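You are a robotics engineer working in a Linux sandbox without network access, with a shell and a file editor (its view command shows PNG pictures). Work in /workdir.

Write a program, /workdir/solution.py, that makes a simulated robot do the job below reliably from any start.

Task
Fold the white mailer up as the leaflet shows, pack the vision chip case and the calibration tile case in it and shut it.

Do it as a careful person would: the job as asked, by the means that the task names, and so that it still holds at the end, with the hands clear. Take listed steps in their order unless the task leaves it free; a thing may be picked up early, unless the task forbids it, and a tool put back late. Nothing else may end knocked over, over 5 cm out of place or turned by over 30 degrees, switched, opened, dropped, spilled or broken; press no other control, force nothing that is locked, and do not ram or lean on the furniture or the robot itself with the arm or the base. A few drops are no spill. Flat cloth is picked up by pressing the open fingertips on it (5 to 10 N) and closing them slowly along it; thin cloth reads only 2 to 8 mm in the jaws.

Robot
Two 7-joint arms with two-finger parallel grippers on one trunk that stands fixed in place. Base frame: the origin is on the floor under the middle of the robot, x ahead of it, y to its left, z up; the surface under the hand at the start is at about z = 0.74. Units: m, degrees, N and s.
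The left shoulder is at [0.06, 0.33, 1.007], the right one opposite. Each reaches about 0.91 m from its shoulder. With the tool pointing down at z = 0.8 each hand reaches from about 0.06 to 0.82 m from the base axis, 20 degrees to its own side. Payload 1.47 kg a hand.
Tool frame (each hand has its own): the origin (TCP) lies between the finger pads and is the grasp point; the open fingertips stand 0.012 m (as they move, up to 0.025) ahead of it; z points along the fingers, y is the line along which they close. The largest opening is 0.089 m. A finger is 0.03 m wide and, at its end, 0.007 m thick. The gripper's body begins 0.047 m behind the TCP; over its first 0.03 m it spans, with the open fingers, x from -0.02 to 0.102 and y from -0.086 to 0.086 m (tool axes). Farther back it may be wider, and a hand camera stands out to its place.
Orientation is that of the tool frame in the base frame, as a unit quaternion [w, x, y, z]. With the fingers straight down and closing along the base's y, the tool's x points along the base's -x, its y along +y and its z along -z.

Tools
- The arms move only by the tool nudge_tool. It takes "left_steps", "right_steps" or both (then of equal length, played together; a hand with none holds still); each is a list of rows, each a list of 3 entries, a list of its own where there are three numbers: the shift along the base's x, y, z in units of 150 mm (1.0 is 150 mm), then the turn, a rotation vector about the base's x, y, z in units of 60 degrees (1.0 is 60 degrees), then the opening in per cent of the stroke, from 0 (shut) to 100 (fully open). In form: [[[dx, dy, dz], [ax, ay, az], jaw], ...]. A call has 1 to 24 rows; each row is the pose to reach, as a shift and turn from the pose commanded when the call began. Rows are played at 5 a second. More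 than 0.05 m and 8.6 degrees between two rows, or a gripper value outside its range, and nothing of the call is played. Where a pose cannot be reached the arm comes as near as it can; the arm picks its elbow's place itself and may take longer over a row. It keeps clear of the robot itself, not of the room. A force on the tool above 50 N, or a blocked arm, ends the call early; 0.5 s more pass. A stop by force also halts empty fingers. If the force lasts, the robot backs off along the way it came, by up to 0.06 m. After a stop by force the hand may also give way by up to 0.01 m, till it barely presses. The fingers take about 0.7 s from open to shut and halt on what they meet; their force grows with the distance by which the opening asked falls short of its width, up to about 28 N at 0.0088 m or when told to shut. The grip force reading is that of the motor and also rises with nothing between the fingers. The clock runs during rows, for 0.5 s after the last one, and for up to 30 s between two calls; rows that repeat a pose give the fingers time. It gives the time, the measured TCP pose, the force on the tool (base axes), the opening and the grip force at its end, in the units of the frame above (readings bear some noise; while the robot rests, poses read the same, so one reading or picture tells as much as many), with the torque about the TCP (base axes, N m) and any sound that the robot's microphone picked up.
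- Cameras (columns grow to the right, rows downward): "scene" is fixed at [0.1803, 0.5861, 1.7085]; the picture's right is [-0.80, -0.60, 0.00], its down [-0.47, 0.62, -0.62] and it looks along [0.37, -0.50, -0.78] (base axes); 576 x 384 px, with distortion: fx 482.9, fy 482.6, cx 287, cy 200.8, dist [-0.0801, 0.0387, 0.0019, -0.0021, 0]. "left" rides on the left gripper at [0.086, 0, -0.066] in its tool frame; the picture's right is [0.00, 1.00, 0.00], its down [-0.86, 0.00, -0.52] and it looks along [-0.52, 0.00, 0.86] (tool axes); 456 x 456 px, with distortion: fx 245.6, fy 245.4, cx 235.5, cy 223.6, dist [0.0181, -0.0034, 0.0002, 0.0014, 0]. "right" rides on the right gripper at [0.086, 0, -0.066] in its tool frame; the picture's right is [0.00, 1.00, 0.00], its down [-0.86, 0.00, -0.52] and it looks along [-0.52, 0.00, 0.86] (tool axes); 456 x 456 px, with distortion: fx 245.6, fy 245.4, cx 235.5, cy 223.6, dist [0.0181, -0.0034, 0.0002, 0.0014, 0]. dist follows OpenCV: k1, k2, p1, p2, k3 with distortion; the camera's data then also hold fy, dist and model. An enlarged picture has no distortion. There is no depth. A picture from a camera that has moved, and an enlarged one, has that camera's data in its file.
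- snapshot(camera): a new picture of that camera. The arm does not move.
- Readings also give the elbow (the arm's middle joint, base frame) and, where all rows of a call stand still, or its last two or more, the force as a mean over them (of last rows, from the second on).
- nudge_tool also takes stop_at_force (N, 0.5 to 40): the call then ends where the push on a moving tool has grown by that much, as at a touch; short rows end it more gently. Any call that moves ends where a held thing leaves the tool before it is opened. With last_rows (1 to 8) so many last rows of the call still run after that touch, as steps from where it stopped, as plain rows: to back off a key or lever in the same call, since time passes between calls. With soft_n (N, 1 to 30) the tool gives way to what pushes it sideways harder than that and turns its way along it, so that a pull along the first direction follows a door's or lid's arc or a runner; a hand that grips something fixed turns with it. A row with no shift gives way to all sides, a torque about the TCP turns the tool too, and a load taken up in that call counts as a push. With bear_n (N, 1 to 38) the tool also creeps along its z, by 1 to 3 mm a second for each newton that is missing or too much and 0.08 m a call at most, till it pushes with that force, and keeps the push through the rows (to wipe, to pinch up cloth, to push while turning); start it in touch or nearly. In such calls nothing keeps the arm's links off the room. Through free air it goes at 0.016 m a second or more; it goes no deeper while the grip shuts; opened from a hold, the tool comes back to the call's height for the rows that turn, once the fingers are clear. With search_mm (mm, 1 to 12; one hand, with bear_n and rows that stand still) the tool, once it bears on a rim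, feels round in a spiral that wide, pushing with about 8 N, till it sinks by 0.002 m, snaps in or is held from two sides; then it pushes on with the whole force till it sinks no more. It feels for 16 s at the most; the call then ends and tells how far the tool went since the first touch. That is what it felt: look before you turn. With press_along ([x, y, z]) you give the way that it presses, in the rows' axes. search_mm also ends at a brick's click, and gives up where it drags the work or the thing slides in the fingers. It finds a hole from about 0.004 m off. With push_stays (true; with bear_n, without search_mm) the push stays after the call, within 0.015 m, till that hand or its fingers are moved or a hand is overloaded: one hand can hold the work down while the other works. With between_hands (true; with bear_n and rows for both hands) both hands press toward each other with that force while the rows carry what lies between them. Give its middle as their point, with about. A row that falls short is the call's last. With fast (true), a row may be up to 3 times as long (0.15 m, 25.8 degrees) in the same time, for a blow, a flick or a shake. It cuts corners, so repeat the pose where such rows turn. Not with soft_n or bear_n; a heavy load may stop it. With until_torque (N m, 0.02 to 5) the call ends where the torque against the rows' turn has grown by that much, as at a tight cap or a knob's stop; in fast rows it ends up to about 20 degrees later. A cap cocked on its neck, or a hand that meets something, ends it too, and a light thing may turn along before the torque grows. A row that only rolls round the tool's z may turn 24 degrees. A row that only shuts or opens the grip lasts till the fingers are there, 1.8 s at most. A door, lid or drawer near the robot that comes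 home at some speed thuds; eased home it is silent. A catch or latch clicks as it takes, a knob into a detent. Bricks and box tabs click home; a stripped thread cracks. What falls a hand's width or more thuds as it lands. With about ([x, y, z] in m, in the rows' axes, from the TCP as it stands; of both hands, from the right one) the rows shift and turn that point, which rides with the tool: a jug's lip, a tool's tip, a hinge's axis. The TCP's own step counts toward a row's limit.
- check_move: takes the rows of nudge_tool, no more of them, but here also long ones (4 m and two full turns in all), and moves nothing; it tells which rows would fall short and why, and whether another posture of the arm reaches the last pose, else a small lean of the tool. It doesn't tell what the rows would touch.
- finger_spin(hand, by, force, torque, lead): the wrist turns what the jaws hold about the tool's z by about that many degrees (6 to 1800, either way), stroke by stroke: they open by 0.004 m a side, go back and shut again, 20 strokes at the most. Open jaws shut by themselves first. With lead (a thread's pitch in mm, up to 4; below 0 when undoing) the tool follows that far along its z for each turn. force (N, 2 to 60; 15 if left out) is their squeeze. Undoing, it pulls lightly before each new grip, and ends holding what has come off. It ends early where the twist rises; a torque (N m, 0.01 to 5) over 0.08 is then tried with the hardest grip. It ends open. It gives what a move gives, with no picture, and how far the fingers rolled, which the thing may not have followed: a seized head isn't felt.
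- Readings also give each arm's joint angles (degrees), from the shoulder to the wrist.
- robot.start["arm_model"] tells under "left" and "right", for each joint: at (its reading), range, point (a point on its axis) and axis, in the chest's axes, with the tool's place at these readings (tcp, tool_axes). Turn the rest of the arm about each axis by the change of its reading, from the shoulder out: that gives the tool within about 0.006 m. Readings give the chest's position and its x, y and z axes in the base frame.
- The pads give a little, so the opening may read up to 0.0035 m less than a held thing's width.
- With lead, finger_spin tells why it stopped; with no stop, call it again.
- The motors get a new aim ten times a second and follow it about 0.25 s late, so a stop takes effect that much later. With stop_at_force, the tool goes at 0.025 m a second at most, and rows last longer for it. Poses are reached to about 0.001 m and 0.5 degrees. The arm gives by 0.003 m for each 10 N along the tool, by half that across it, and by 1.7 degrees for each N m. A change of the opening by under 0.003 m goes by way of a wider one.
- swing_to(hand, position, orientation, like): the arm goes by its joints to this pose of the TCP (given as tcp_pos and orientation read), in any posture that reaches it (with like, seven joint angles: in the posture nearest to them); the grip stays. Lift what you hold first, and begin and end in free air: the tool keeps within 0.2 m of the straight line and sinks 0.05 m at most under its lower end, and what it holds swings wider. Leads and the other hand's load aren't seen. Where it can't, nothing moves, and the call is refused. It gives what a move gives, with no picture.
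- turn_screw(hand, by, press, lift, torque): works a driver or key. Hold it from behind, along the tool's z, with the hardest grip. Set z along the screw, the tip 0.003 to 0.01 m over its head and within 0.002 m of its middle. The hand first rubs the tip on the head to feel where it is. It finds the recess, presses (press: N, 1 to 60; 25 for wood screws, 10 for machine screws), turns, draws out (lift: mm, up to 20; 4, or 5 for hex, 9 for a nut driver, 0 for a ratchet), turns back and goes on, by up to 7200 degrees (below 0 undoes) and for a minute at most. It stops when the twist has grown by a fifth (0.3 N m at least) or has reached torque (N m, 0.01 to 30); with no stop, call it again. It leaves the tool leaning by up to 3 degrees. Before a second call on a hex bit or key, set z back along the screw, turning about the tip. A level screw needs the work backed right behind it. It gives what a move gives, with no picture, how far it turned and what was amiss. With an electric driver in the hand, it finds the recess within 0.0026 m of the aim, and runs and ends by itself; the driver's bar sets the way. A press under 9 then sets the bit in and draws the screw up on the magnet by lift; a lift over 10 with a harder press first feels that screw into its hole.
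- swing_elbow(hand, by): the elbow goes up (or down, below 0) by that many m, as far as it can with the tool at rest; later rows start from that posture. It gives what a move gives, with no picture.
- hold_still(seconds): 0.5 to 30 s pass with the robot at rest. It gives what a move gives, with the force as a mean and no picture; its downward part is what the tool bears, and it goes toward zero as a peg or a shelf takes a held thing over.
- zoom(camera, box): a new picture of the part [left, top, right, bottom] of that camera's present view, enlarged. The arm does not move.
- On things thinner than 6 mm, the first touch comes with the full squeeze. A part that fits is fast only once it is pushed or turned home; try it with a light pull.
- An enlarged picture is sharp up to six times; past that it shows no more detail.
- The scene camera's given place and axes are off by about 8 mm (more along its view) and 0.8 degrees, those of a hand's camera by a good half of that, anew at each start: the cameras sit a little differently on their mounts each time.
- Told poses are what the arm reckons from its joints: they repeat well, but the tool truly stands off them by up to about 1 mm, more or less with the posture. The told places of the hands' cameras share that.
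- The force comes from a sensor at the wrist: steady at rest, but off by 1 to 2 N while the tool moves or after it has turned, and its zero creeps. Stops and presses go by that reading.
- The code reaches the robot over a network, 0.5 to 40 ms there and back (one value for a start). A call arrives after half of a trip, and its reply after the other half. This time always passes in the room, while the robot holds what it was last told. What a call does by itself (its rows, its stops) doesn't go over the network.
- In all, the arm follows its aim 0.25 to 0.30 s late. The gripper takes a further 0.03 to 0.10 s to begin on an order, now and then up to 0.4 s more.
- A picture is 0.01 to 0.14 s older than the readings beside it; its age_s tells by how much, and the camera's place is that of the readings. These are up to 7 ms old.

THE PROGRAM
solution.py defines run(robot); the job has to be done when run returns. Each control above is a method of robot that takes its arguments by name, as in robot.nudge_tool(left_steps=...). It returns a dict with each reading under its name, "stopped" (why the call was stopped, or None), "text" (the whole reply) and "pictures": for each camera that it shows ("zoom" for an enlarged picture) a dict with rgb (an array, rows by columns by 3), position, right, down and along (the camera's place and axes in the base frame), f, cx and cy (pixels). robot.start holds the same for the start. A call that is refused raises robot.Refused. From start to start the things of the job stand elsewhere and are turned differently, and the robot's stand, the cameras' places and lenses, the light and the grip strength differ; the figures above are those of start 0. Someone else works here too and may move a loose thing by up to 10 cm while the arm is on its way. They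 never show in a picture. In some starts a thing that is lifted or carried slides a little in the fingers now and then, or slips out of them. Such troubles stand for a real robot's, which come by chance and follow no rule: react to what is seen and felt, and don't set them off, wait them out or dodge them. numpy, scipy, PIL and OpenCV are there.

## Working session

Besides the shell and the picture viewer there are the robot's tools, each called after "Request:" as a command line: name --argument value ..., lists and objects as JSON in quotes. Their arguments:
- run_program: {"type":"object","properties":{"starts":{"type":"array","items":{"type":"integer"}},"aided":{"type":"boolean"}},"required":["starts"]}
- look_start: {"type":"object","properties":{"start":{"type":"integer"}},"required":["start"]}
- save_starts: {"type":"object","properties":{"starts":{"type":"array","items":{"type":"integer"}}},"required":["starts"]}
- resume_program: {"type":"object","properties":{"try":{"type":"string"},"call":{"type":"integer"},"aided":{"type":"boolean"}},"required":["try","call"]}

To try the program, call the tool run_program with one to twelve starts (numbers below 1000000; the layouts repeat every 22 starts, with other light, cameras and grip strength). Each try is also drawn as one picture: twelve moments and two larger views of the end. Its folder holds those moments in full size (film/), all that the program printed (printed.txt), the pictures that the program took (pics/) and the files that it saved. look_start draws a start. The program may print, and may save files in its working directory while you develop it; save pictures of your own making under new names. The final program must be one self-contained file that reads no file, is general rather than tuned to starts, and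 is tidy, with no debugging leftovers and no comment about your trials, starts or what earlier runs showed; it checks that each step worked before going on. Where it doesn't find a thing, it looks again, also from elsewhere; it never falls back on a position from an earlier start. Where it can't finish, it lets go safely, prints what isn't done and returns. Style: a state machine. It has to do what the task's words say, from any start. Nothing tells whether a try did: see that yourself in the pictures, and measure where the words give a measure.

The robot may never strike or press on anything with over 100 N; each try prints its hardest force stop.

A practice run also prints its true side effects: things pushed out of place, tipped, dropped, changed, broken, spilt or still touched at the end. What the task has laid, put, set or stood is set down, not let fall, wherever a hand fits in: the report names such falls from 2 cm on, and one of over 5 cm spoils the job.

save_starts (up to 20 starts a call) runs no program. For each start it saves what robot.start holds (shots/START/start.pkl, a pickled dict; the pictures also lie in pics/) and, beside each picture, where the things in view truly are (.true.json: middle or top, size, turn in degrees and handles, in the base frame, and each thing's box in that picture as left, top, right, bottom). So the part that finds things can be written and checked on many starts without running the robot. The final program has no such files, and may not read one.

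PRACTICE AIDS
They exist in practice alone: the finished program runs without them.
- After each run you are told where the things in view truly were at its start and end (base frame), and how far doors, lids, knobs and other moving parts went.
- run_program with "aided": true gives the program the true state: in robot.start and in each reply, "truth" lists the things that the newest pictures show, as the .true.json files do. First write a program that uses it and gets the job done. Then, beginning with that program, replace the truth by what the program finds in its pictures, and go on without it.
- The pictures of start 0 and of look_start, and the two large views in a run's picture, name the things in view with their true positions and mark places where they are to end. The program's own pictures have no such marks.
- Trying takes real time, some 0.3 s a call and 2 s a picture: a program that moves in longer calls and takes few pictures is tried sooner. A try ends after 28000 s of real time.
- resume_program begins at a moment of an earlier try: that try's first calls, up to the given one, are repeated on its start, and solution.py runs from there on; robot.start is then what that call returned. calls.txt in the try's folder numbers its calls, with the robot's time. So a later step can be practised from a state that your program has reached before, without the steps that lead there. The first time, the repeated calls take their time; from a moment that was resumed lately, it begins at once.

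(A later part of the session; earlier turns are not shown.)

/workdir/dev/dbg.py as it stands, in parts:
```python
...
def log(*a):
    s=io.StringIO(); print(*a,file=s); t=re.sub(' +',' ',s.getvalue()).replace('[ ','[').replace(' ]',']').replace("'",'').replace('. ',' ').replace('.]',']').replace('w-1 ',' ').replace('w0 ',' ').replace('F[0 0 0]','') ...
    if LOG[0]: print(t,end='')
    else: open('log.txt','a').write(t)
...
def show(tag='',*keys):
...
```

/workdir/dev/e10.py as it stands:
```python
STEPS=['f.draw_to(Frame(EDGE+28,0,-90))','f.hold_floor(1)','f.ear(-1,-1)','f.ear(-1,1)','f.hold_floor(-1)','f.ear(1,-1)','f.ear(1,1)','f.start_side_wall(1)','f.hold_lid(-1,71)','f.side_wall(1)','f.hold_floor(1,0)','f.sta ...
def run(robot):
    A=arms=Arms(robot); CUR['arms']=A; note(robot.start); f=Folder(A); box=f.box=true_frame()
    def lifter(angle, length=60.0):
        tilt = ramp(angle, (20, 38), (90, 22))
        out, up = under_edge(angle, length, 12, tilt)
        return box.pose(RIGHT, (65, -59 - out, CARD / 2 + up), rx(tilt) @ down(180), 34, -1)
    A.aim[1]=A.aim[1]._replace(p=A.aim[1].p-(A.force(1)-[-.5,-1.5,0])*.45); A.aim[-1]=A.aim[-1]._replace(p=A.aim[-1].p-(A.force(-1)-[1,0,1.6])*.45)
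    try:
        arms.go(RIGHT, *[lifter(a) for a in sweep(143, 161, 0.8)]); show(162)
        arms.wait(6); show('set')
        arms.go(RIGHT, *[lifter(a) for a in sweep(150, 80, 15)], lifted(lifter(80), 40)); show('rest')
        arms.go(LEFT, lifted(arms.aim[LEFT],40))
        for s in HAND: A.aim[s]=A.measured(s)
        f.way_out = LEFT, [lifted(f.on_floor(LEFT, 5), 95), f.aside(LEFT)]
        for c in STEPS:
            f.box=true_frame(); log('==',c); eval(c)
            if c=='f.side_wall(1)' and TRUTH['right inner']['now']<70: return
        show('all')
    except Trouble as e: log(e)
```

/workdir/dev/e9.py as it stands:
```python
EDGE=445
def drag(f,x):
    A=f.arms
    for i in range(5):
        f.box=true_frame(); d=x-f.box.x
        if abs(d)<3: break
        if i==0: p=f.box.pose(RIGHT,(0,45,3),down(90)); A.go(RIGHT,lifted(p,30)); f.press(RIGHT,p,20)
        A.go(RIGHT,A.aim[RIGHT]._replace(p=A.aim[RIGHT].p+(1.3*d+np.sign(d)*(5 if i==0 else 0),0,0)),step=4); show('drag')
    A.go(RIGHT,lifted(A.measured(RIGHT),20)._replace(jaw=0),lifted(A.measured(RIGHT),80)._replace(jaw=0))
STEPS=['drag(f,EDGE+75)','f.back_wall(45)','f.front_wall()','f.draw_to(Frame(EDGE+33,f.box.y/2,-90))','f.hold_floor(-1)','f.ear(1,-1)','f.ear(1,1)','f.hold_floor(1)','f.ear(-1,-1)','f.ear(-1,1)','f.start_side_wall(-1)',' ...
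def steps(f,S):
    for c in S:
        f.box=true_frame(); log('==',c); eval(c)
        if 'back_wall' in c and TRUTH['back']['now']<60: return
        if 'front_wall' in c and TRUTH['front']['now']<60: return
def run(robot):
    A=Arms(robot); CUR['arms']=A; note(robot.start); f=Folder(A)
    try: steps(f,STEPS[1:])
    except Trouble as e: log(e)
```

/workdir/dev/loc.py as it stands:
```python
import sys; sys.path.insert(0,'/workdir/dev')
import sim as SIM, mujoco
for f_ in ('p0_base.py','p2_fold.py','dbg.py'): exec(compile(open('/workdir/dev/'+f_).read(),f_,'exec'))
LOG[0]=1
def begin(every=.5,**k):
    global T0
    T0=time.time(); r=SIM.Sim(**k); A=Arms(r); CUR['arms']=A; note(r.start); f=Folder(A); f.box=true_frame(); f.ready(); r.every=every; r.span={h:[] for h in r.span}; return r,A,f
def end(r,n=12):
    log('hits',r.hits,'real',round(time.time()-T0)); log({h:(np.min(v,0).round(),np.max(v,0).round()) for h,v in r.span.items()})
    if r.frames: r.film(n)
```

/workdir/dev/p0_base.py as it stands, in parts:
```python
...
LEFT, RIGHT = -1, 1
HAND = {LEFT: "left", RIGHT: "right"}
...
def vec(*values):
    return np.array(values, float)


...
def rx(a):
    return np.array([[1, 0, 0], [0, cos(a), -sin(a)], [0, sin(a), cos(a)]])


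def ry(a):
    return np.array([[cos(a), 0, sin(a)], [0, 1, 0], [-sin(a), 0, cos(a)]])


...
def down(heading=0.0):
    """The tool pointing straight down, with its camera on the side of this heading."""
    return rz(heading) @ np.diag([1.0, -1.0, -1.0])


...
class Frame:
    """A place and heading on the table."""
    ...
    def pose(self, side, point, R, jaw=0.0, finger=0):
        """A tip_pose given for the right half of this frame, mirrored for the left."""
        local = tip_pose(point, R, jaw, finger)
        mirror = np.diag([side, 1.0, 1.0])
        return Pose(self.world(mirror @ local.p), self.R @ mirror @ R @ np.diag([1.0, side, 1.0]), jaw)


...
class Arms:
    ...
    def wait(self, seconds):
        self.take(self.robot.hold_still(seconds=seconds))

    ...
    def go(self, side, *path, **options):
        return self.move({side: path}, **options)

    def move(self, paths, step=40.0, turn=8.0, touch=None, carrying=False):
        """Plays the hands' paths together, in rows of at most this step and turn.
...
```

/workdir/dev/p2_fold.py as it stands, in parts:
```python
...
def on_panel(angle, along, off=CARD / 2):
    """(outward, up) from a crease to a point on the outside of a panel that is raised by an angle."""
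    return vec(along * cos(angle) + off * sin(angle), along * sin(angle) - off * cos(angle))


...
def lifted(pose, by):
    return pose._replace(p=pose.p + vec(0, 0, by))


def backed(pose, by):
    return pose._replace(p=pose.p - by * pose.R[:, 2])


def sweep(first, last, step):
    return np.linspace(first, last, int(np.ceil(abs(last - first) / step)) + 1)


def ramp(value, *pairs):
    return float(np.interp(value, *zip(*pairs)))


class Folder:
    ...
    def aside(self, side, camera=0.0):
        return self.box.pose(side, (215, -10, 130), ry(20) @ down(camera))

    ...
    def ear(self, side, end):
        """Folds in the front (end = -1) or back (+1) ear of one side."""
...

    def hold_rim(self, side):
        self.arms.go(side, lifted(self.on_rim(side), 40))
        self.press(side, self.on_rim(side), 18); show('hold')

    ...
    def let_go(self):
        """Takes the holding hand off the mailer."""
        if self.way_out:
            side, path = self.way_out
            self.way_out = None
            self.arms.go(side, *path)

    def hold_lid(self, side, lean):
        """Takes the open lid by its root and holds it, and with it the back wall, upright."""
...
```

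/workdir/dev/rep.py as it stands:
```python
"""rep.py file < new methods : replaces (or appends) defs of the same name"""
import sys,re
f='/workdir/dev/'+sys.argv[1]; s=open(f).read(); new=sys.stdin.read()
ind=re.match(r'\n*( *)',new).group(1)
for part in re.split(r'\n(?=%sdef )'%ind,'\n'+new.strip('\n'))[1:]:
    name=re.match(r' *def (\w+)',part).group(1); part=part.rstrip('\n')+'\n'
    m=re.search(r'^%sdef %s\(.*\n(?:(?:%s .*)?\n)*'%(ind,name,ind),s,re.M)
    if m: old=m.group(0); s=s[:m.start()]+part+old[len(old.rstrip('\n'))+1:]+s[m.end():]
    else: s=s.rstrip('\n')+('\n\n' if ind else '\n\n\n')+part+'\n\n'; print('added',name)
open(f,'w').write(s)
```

```bash
cd /workdir && python3 - <<'E'
s=open('dev/p2_fold.py').read()
for n in ('draw_to','hold_floor','hold_rim','on_rim'):
    a=s.index(f"    def {n}("); b=s.find("\n    def ",a+10); s=s[:a]+(s[b+1:] if b>0 else '')
open('dev/p2_fold.py','w').write(s)
E
python3 dev/rep.py p2_fold.py <<'E'
    def on_front(self, side, jaw=0.0, tip=0.0):
        """A pinch on the front wall, which may tip the mailer up about its back edge."""
        point = vec(0, 59, 0) + rx(-tip) @ vec(38, -118, 32)
        return self.box.pose(side, point, rx(-0.8 * tip) @ ry(12) @ down(), jaw)

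    def hold_front(self, side, goal=None):
        """Takes the mailer by its front wall, slides it to a goal and holds it down."""
        arms = self.arms
        self.let_go()
        arms.go(side, self.aside(side), backed(self.on_front(side, 44), 75), self.on_front(side, 44), self.on_front(side)); show('pinch')
        self.box = goal or self.box
        self.way_out = side, [self.on_front(side), self.on_front(side, 30), backed(self.on_front(side, 30), 75), self.aside(side)]
        arms.go(side, self.on_front(side), lifted(self.on_front(side), -6), step=10); show('hold')

    def start_side_wall(self, side):
        """Tips the mailer up to get a finger under a side wall, and creases that so that it stays half up."""
        arms, box = self.arms, self.box

        def lifter(angle, along=118.0):
            out, up = on_panel(angle, along, 11)
            return box.pose(side, (103.2 + out, ramp(angle, (20, -32), (80, -20)), max(up, 13)), ry(40) @ down())

        arms.move({-side: [self.on_front(-side), self.on_front(-side, tip=11), self.on_front(-side, tip=22)],
                   side: [self.aside(side), lifted(lifter(0, 155), 50), lifter(0, 155)]}, step=20); show('tipped')
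        arms.go(side, lifter(0)); show('under')
        arms.go(-side, self.on_front(-side, tip=11), self.on_front(-side), lifted(self.on_front(-side), -6), step=10); show('down')
        arms.go(side, *[lifter(a, ramp(a, (15, 118), (60, 104))) for a in sweep(15, 90, 10)]); show('up')
        arms.wait(3.0)
        arms.go(side, *[lifter(a, 104) for a in sweep(80, 40, 15)], lifter(38, 150), lifted(lifter(38, 150), 60)); show('rest')

    def side_wall(self, side):
        """Raises a side wall and rolls its inner wall over the ears until its tabs are home."""
        arms, box = self.arms, self.box

        def hand(x, z, jaw=0.0, tilt=0.0):
            return box.pose(side, (x, -8, z), ry(tilt) @ rx(4) @ down(270), jaw, 1)

        def lifter(angle, gap=0.0):
            out, up = on_panel(angle, 126)
            return hand(103.2 + out + 18 + gap, up - 22)

        def roll(angle):
            """The point on the inner wall's outside that is pushed when it is rolled over by this angle."""
            up, inward = on_panel(min(90, 0.7 * angle), 6.6, 0) + on_panel(angle, 35, ramp(angle, (0, 19), (25, 10), (90, 1.5)))
            return 103.2 - inward, 62.7 + up + ramp(angle, (120, 0), (180, 2))

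        def squeezer(angle):
            x, z = roll(angle)
            return hand(x, z, 104.7 - x + ramp(angle, (105, 7), (150, 3), (180, 0)), ramp(angle, (110, 6), (145, 0)))

        over = [box.pose(side, (170, -25, 150), down(camera)) for camera in (20, 140, 260)]
        arms.go(side, *over, lifted(lifter(40, 4), 70), lifter(40, 4))
        arms.go(side, *[lifter(a) for a in sweep(46, 90, 8)]); show(90)
        arms.go(side, *[hand(*roll(a)) for a in sweep(10, 95, 12)]); show('flat')
        arms.go(side, *[hand(*roll(95), jaw, -5) for jaw in sweep(0, 72, 12)], hand(*roll(110), 72, 6)); show('open')
        for a in sweep(112, 180, 10):
            arms.go(side, squeezer(a)); show(round(a))
        arms.go(side, arms.aim[side]._replace(jaw=0)); show('squeeze')
        arms.go(side, arms.aim[side]._replace(jaw=24)); show('open')
        arms.go(side, backed(arms.aim[side], 70), *over[::-1], self.aside(side)); show('rest')
E
cat > /tmp/t3.py <<'E'
exec(open('/workdir/dev/loc.py').read()); exec(open('/workdir/dev/e9.py').read())
EDGE=e=float(sys.argv[2])
r,A,f=begin(x=e+75,y=0,edge=e,sets={'front':89,'back':(69,71)})
try:
    A.move({s:[f.aside(s)] for s in HAND})
    exec(open('/workdir/dev/e10.py').read())
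    steps(f,STEPS[:int(sys.argv[1])])
except Trouble as e: log(e)
end(r)
E
python3 - <<'E'
s=open('/workdir/dev/e10.py').read()
s="STEPS=['f.hold_front(1,Frame(EDGE+90,20,-90))','f.ear(-1,-1)','f.ear(-1,1)','f.hold_front(-1)','f.ear(1,-1)','f.ear(1,1)','f.start_side_wall(1)','f.hold_lid(-1,71)','f.side_wall(1)','f.hold_front(1)','f.start_side_wall(-1)','f.side_wall(-1)']\n"+s[s.index('def run'):]
s=s.replace("        for c in STEPS:","        arms.go(RIGHT, *[f.aside(RIGHT, camera) for camera in (180, 90, 0)])\n        for c in STEPS:")
open('/workdir/dev/e10.py','w').write(s)
s=open('/workdir/dev/p2_fold.py').read()
s=s.replace("lifted(lifter(80), 40)); show('rest')\n","lifted(lifter(80), 40)); show('rest')\n        arms.go(RIGHT, *[self.aside(RIGHT, camera) for camera in (180, 90, 0)])\n")
open('/workdir/dev/p2_fold.py','w').write(s)
E
python3 /tmp/t3.py 12 445 2>&1| grep -v "^ear\|^== f.ear\|^1[1-7]" | cut -c1-170
```

```text
added on_front
added hold_front
== f.hold_front(1,Frame(EDGE+90,20,-90))
pinch 10.1 l[-215 -10 130]  r[38 -59 32]w3 F[-0.3 0.1 0] @520,-0,-90 back=69 front=90
hold 11.4 l[-194 -29 130]  r[38 -59 31]w3 F[3.6 -4.3 12.6] @539,21,-90 back=67
rest 21.5 l[-170 -21 75]  r[38 -59 31]w3 F[1.5 -1.9 9.5] @540,22,-90 lfe=92
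rest 31.3 l[-170 23 75]  r[38 -59 32]w3 F[1.3 -2.6 10.1] @539,22,-90 back=68 lbe=87 lfe=79
== f.hold_front(-1)
pinch 36.3 l[-40 -59 32]w3 F[0 0 -0.2] r[215 -14 130]  @539,20,-90 
hold 37.2 l[-40 -59 31]w3 F[-3.3 -5.1 13.8] r[214 -18 130]  @543,19,-90 
rest 47.4 l[-40 -59 31]w3 F[-1.5 -3.3 10.3] r[170 -20 75]  @544,19,-90 rfe=92
rest 57.2 l[-40 -59 31]w3 F[-1 -2.8 10.3] r[170 22 75]  @543,18,-90 back=69 rbe=87 rfe=79
== f.start_side_wall(1)
tipped 60.1 l[-40 -45 74]w3 F[0 0 -0.2] r[256 -39 13]  @550,16,-90 tilt22 front=86
under 60.8 l[-40 -45 74]w3 F[-0.8 -0.2 0.1] r[221 -39 13] F[0.7 -0.2 -0.2] @550,17,-90 tilt22 back=66 ro=3 rt=2
down 62.7 l[-40 -59 31]w3 F[-5.8 -5.6 14.6] r[222 -37 13] F[2.6 0.2 -0.3] @547,16,-90 front=90 ri=7 ro=11 rt=7
up 65.0 l[-40 -59 31]w3 F[-1.1 1.2 7.7] r[112 -26 104] F[1 -0.5 0] @549,16,-90 rfe=89 ri=4 ro=86 rt=9
rest 70.1 l[-40 -59 31]w3 F[-1.2 -1.2 8.5] r[225 -35 144]  @548,15,-90 ri=1 ro=48 rt=5
== f.hold_lid(-1,71)
pinch 78.6 l[-75 90 77]w3 F[-0.4 -0.6 1.2] r[224 -28 144]  @543,14,-90 lid=4
hold 80.5 l[-75 63 82]w3 F[-2.5 -0.3 11] r[223 -30 144]  @543,13,-90 back=85 lid=8
== f.side_wall(1)
90 89.0 l[-75 63 82]w3 F[-2.3 -0.3 10.8] r[123 -8 104] F[0.7 -0.3 0.5] @543,13,-90 rbe=89 ri=4 ro=83 rt=9
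flat 91.3 l[-75 63 82]w3 F[-1.7 0.3 10.5] r[63 -7 65] F[2.1 -0.9 3] @543,13,-90 ri=10 ro=90 rt=82
open 93.6 l[-75 63 82]w3 F[-2.5 -1.8 10.9] r[98 -7 52]w72 F[-0.8 0.1 2.6] @543,13,-90 ro=86 rt=96
180 99.2 l[-74 62 82]w3 F[-2 -1.3 11] r[99 -6 33]w11 F[0.8 -0 5.2] @544,13,-90 ri=75 ro=90
 ! 99.9 [heard: a click]
squeeze 99.9 l[-74 62 82]w3 F[-1.5 -0.1 10.7] r[100 -6 33]w9 F[2.4 -1.2 6.1] @543,13,-90 ri=88 rt=92
open 100.6 l[-74 62 82]w3 F[-1.3 0.2 10.6] r[100 -8 30]w24  @543,13,-90 
rest 107.0 l[-74 62 82]w3 F[-1.3 0.1 10.6] r[215 -10 130]  @543,13,-90 
== f.hold_front(1)
pinch 115.6 l[-218 -5 130]  r[38 -59 32]w3 F[-0.1 0 -0.3] @543,13,-90 lid=-0
hold 116.5 l[-216 -9 130]  r[38 -59 32]w3 F[3.1 -4.2 12.3] @547,14,-90 
== f.start_side_wall(-1)
tipped 118.8 l[-258 -38 13]  r[38 -45 74]w3 F[0 0 -0.4] @554,14,-90 tilt21 front=86
under 119.5 l[-223 -39 13] F[-0.5 0 -0.2] r[38 -46 74]w3 F[0.3 0.2 0.2] @554,13,-90 tilt21 lo=3
down 121.4 l[-223 -37 13] F[-2.5 0.1 -0.3] r[38 -59 31]w3 F[5.9 -5.2 14.1] @551,14,-90 tilt1 front=90 li=6 lo=10 lt=7
up 123.7 l[-114 -26 104] F[-1 -0.5 -0.2] r[38 -59 31]w3 F[1.6 -0.9 8.9] @552,15,-90 lbe=89 lfe=89 li=4 lo=86
rest 128.8 l[-227 -35 144]  r[38 -59 31]w3 F[0.7 1.1 7.6] @552,15,-90 lbe=87 li=1 lo=48 lt=3
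== f.side_wall(-1)
90 137.3 l[-123 -8 104] F[-0.7 -0.2 0.4] r[38 -59 32]w3 F[1.2 -0.6 8.6] @552,16,-90 lbe=89 li=4 lo=84 lt=8
flat 139.6 l[-63 -7 65] F[-2.1 -0.9 3] r[38 -59 32]w3 F[1 -1.4 8.6] @552,16,-90 li=9 lo=90 lt=82
open 141.9 l[-97 -7 52]w72 F[1 -0.3 3.2] r[38 -59 32]w3 F[0.7 -0.6 8.2] @552,16,-90 li=14 lo=86 lt=92
180 147.5 l[-99 -5 33]w11 F[-1.1 -0.1 5] r[38 -59 32]w3 F[0.9 -1.1 9.2] @552,16,-90 li=80
 ! 148.2 [heard: a click]
squeeze 148.2 l[-100 -5 33]w9 F[-2.2 -1 6] r[38 -59 32]w3 F[1 -0.9 9.5] @552,16,-90 li=88 lt=92
open 148.9 l[-99 -8 30]w24  r[38 -59 32]w3 F[1 -1.7 9.3] @552,16,-90 
rest 155.3 l[-214 -10 130]  r[38 -59 32]w3 F[-0.5 2 6.5] @553,16,-90 
hits {(left palm, left wing): (77.9, 0.2)} real 31
{left: (([-38., 3., -4., 90., -17., 17., -158]), ([24., 62., 45., 146., 98., 70., 106])), right: (([-11., 3., -9., 92., -13., 16., -158]), ([29., 46., 26., 144., 101., 63
```

```bash
cd /workdir && ls dev runs | head -80 && cat dev/p0_base.py
```

```text
dev:
cam.py
dbg.py
e1.py
e10.py
e2.py
e3.py
e4.py
e5.py
e6.py
e7.py
e8.py
e9.py
lib0.py
loc.py
p0_base.py
p2_fold.py
rep.py
sim.py
tile.py

runs:
002_start0
003_start2
004_start8
005_start8
006_start8
007_start8
008_start8
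009_start8
010_start8
011_start8
012_start8
013_start8
014_start8
015_start8
016_start8
017_start8
018_start8
019_start8
020_start8
021_start8
"""Folds a roll-end mailer from its flat blank, packs two cases in it and shuts it.

Lengths are in mm and angles in degrees. The mailer's frame lies on the table under the middle of
its floor, with x to its right side wall and y to its lid. It is folded with its front to the robot.
"""
import re
from collections import namedtuple

import cv2
import numpy as np
from scipy.spatial.transform import Rotation

# ---------------------------------------------------------------- geometry

LEFT, RIGHT = -1, 1
HAND = {LEFT: "left", RIGHT: "right"}
TABLE_Z = 740.0
STROKE = 88.9
GIVE = 0.42  # how far an arm gives for each N

Pose = namedtuple("Pose", "p R jaw")


def vec(*values):
    return np.array(values, float)


def sin(angle):
    return np.sin(np.radians(angle))


def cos(angle):
    return np.cos(np.radians(angle))


def wrap(angle, period=360.0):
    return (angle + period / 2) % period - period / 2


def rx(a):
    return np.array([[1, 0, 0], [0, cos(a), -sin(a)], [0, sin(a), cos(a)]])


def ry(a):
    return np.array([[cos(a), 0, sin(a)], [0, 1, 0], [-sin(a), 0, cos(a)]])


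def rz(a):
    return np.array([[cos(a), -sin(a), 0], [sin(a), cos(a), 0], [0, 0, 1]])


def turn_between(start, end):
    return Rotation.from_matrix(end @ start.T).as_rotvec(degrees=True)


def blend(a, b, share):
    turn = Rotation.from_rotvec(share * turn_between(a.R, b.R), degrees=True).as_matrix()
    return Pose(a.p + share * (b.p - a.p), turn @ a.R, a.jaw + share * (b.jaw - a.jaw))


def down(heading=0.0):
    """The tool pointing straight down, with its camera on the side of this heading."""
    return rz(heading) @ np.diag([1.0, -1.0, -1.0])


def tip_reach(jaw):
    """How far the fingertips stand ahead of the TCP: they swing on 55 mm links."""
    return np.sqrt(55.0 ** 2 - (jaw / 2 - 9.5) ** 2) - 29.9 - 0.5 * jaw / STROKE


def tip_pose(point, R, jaw=0.0, finger=0):
    """The pose with the middle of the fingertips, or one pad's end (finger = +-1), at a point."""
    return Pose(np.asarray(point, float) - R @ vec(0, finger * jaw / 2, tip_reach(jaw)), R, jaw)


class Frame:
    """A place and heading on the table."""

    def __init__(self, x, y, yaw):
        self.x, self.y, self.yaw = float(x), float(y), float(wrap(yaw))
        self.origin, self.R = vec(x, y, TABLE_Z), rz(yaw)

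    def world(self, points):
        return np.asarray(points, float) @ self.R.T + self.origin

    def local(self, points):
        return (np.asarray(points, float) - self.origin) @ self.R

    def pose(self, side, point, R, jaw=0.0, finger=0):
        """A tip_pose given for the right half of this frame, mirrored for the left."""
        local = tip_pose(point, R, jaw, finger)
        mirror = np.diag([side, 1.0, 1.0])
        return Pose(self.world(mirror @ local.p), self.R @ mirror @ R @ np.diag([1.0, side, 1.0]), jaw)


class Trouble(Exception):
    """A step did not work."""


# ---------------------------------------------------------------- arms

def rows_between(a, b, step, turn):
    only_rolls = np.allclose(a.p, b.p) and np.allclose(a.R[:, 2], b.R[:, 2])
    return max(np.linalg.norm(b.p - a.p) / step, np.linalg.norm(turn_between(a.R, b.R)) / (23 if only_rolls else turn))


class Arms:
    """Moves the hands through poses and keeps track of what was last commanded."""

    def __init__(self, robot):
        self.robot = robot
        self.reply = robot.start
        self.aim = {side: self.measured(side) for side in HAND}
        self.heard = ""

    def measured(self, side):
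        name = HAND[side]
        w, x, y, z = self.reply[name + "_orientation"]
        return Pose(1000 * vec(*self.reply[name + "_tcp_pos"]), Rotation.from_quat([x, y, z, w]).as_matrix(),
                    min(STROKE, 1000 * self.reply[name + "_grip_width"]))

    def tip(self, side, finger=0):
        p, R, jaw = self.measured(side)
        return p + R @ vec(0, finger * jaw / 2, tip_reach(jaw))

    def force(self, side):
        return vec(*self.reply[HAND[side] + "_wrist_force"])

    def take(self, reply):
        self.reply = reply
        self.heard += reply["text"]

    def wait(self, seconds):
        self.take(self.robot.hold_still(seconds=seconds))

    def swing(self, side, pose, like):
        x, y, z, w = Rotation.from_matrix(pose.R).as_quat().tolist()
        self.take(self.robot.swing_to(hand=HAND[side], position=(pose.p / 1000).tolist(),
                                      orientation=[w, x, y, z], like=[float(a) for a in like]))
        self.aim[side] = pose._replace(jaw=self.aim[side].jaw)
        if self.reply["stopped"]:
            self.aim[side] = self.measured(side)
            raise Trouble(f"the {HAND[side]} arm was stopped: {self.reply['stopped']}")

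    def go(self, side, *path, **options):
        return self.move({side: path}, **options)

    def move(self, paths, step=40.0, turn=8.0, touch=None, carrying=False):
        """Plays the hands' paths together, in rows of at most this step and turn.

        With touch (N) it ends at a touch and tells whether there was one.
        """
        rows = self.rows(paths, step, turn)
        options = {"stop_at_force": touch} if touch else {}
        while rows:
            part = rows[:24]
            steps = {HAND[side] + "_steps": [self.relative(side, row[side]) for row in part] for side in part[0]}
            self.take(self.robot.nudge_tool(**steps, **options))
            why = self.reply["stopped"]
            if not why:
                self.aim.update(part[-1])
                rows = rows[24:]
            elif touch and "as much as was asked" in self.reply["text"]:
                for side in part[0]:
                    self.aim[side] = self.nearest_on(side, [self.aim[side]] + [row[side] for row in part])
                return True
            else:
                before = self.aim
                self.aim = {side: self.measured(side)._replace(jaw=before[side].jaw) for side in HAND}
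                card_slid_off = re.search(r"row (\d+).*left the tool", why)
                if carrying or not card_slid_off:
                    raise Trouble(f"a move was {why}")
                rest = [{**before, **row} for row in rows[int(card_slid_off.group(1)) - 1:]]
                rows = self.rows({side: [row[side] for row in rest] for side in HAND}, step, turn)
        return False

    def rows(self, paths, step, turn):
        rows, last = [], {side: self.aim[side] for side in paths}
        for index in range(max(len(path) for path in paths.values())):
            goal = {side: path[min(index, len(path) - 1)] for side, path in paths.items()}
            need = max(rows_between(last[side], goal[side], step, turn) for side in paths)
            count = max(1, int(np.ceil(need - 1e-6)))
            rows += [{side: blend(last[side], goal[side], i / count) for side in paths} for i in range(1, count + 1)]
            last = goal
        return rows

    def relative(self, side, pose):
        start = self.aim[side]
        return [((pose.p - start.p) / 150).tolist(), (turn_between(start.R, pose.R) / 60).tolist(),
                float(np.clip(100 * pose.jaw / STROKE, 0, 100))]

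    def nearest_on(self, side, path):
        here = self.measured(side).p
        near = []
        for a, b in zip(path, path[1:]):
            along = b.p - a.p
            near.append(blend(a, b, np.clip((here - a.p) @ along / max(along @ along, 1e-9), 0, 1)))
        return min(near, key=lambda pose: np.linalg.norm(pose.p - here))


# ---------------------------------------------------------------- the mailer's shape

CARD = 3.0
Panel = namedtuple("Panel", "parent pivot axis outline")


def blank_panels():
    """Each panel of the flat blank: its parent, a point and the direction of its crease, its outline."""
    def whole(half):
        return half + [(-x, y) for x, y in reversed(half)]

    ear = [(100, 62.2), (150, 62.2), (153.8, 66.2), (153.8, 102), (129, 116), (100, 118)]
    panels = {
        "floor": (None, (0, 0), (1, 0), whole([(103.2, -59), (103.2, 59)])),
        "front": ("floor", (0, -59), (-1, 0), whole([(100.7, -120), (100.7, -59)])),
        "back": ("floor", (0, 59), (1, 0), whole([(100.7, 59), (100.7, 120)])),
        "lid": ("back", (0, 120), (1, 0), whole([(92.5, 120), (92.5, 235)])),
        "tuck": ("lid", (0, 235), (1, 0),
                 whole([(87, 235), (87, 267), (85.5, 276), (81, 283), (74, 287.5), (65, 289)])),
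    }
    for side, name in HAND.items():
        half = {
            "front ear": ("front", 100, [(x, -y) for x, y in reversed(ear)]),
            "back ear": ("back", 100, ear),
            "outer": ("floor", 103.2, [(103.2, -60.5), (164.4, -60.5), (164.4, 60.5), (103.2, 60.5)]),
            "top": (name + " outer", 164.4, [(164.4, -56), (171, -56), (171, 56), (164.4, 56)]),
            "inner": (name + " top", 171, [(171, -56), (229.2, -53), (229.2, 53), (171, 56)]),
            "wing": ("lid", 92, [(92, 122.5), (100, 124), (109, 128), (118, 134.5), (126, 143), (134, 155),
                                 (143, 171.5), (143, 210), (92, 228)]),
        }
        for part, (parent, crease, outline) in half.items():
            panels[f"{name} {part}"] = (parent, (side * crease, 0), (0, -side),
                                        [(side * x, y) for x, y in outline][::side])
    return {name: Panel(parent, vec(*pivot, CARD / 2), vec(*axis, 0), vec(*[(x, y, CARD / 2) for x, y in outline]))
            for name, (parent, pivot, axis, outline) in panels.items()}


PANELS = blank_panels()
```

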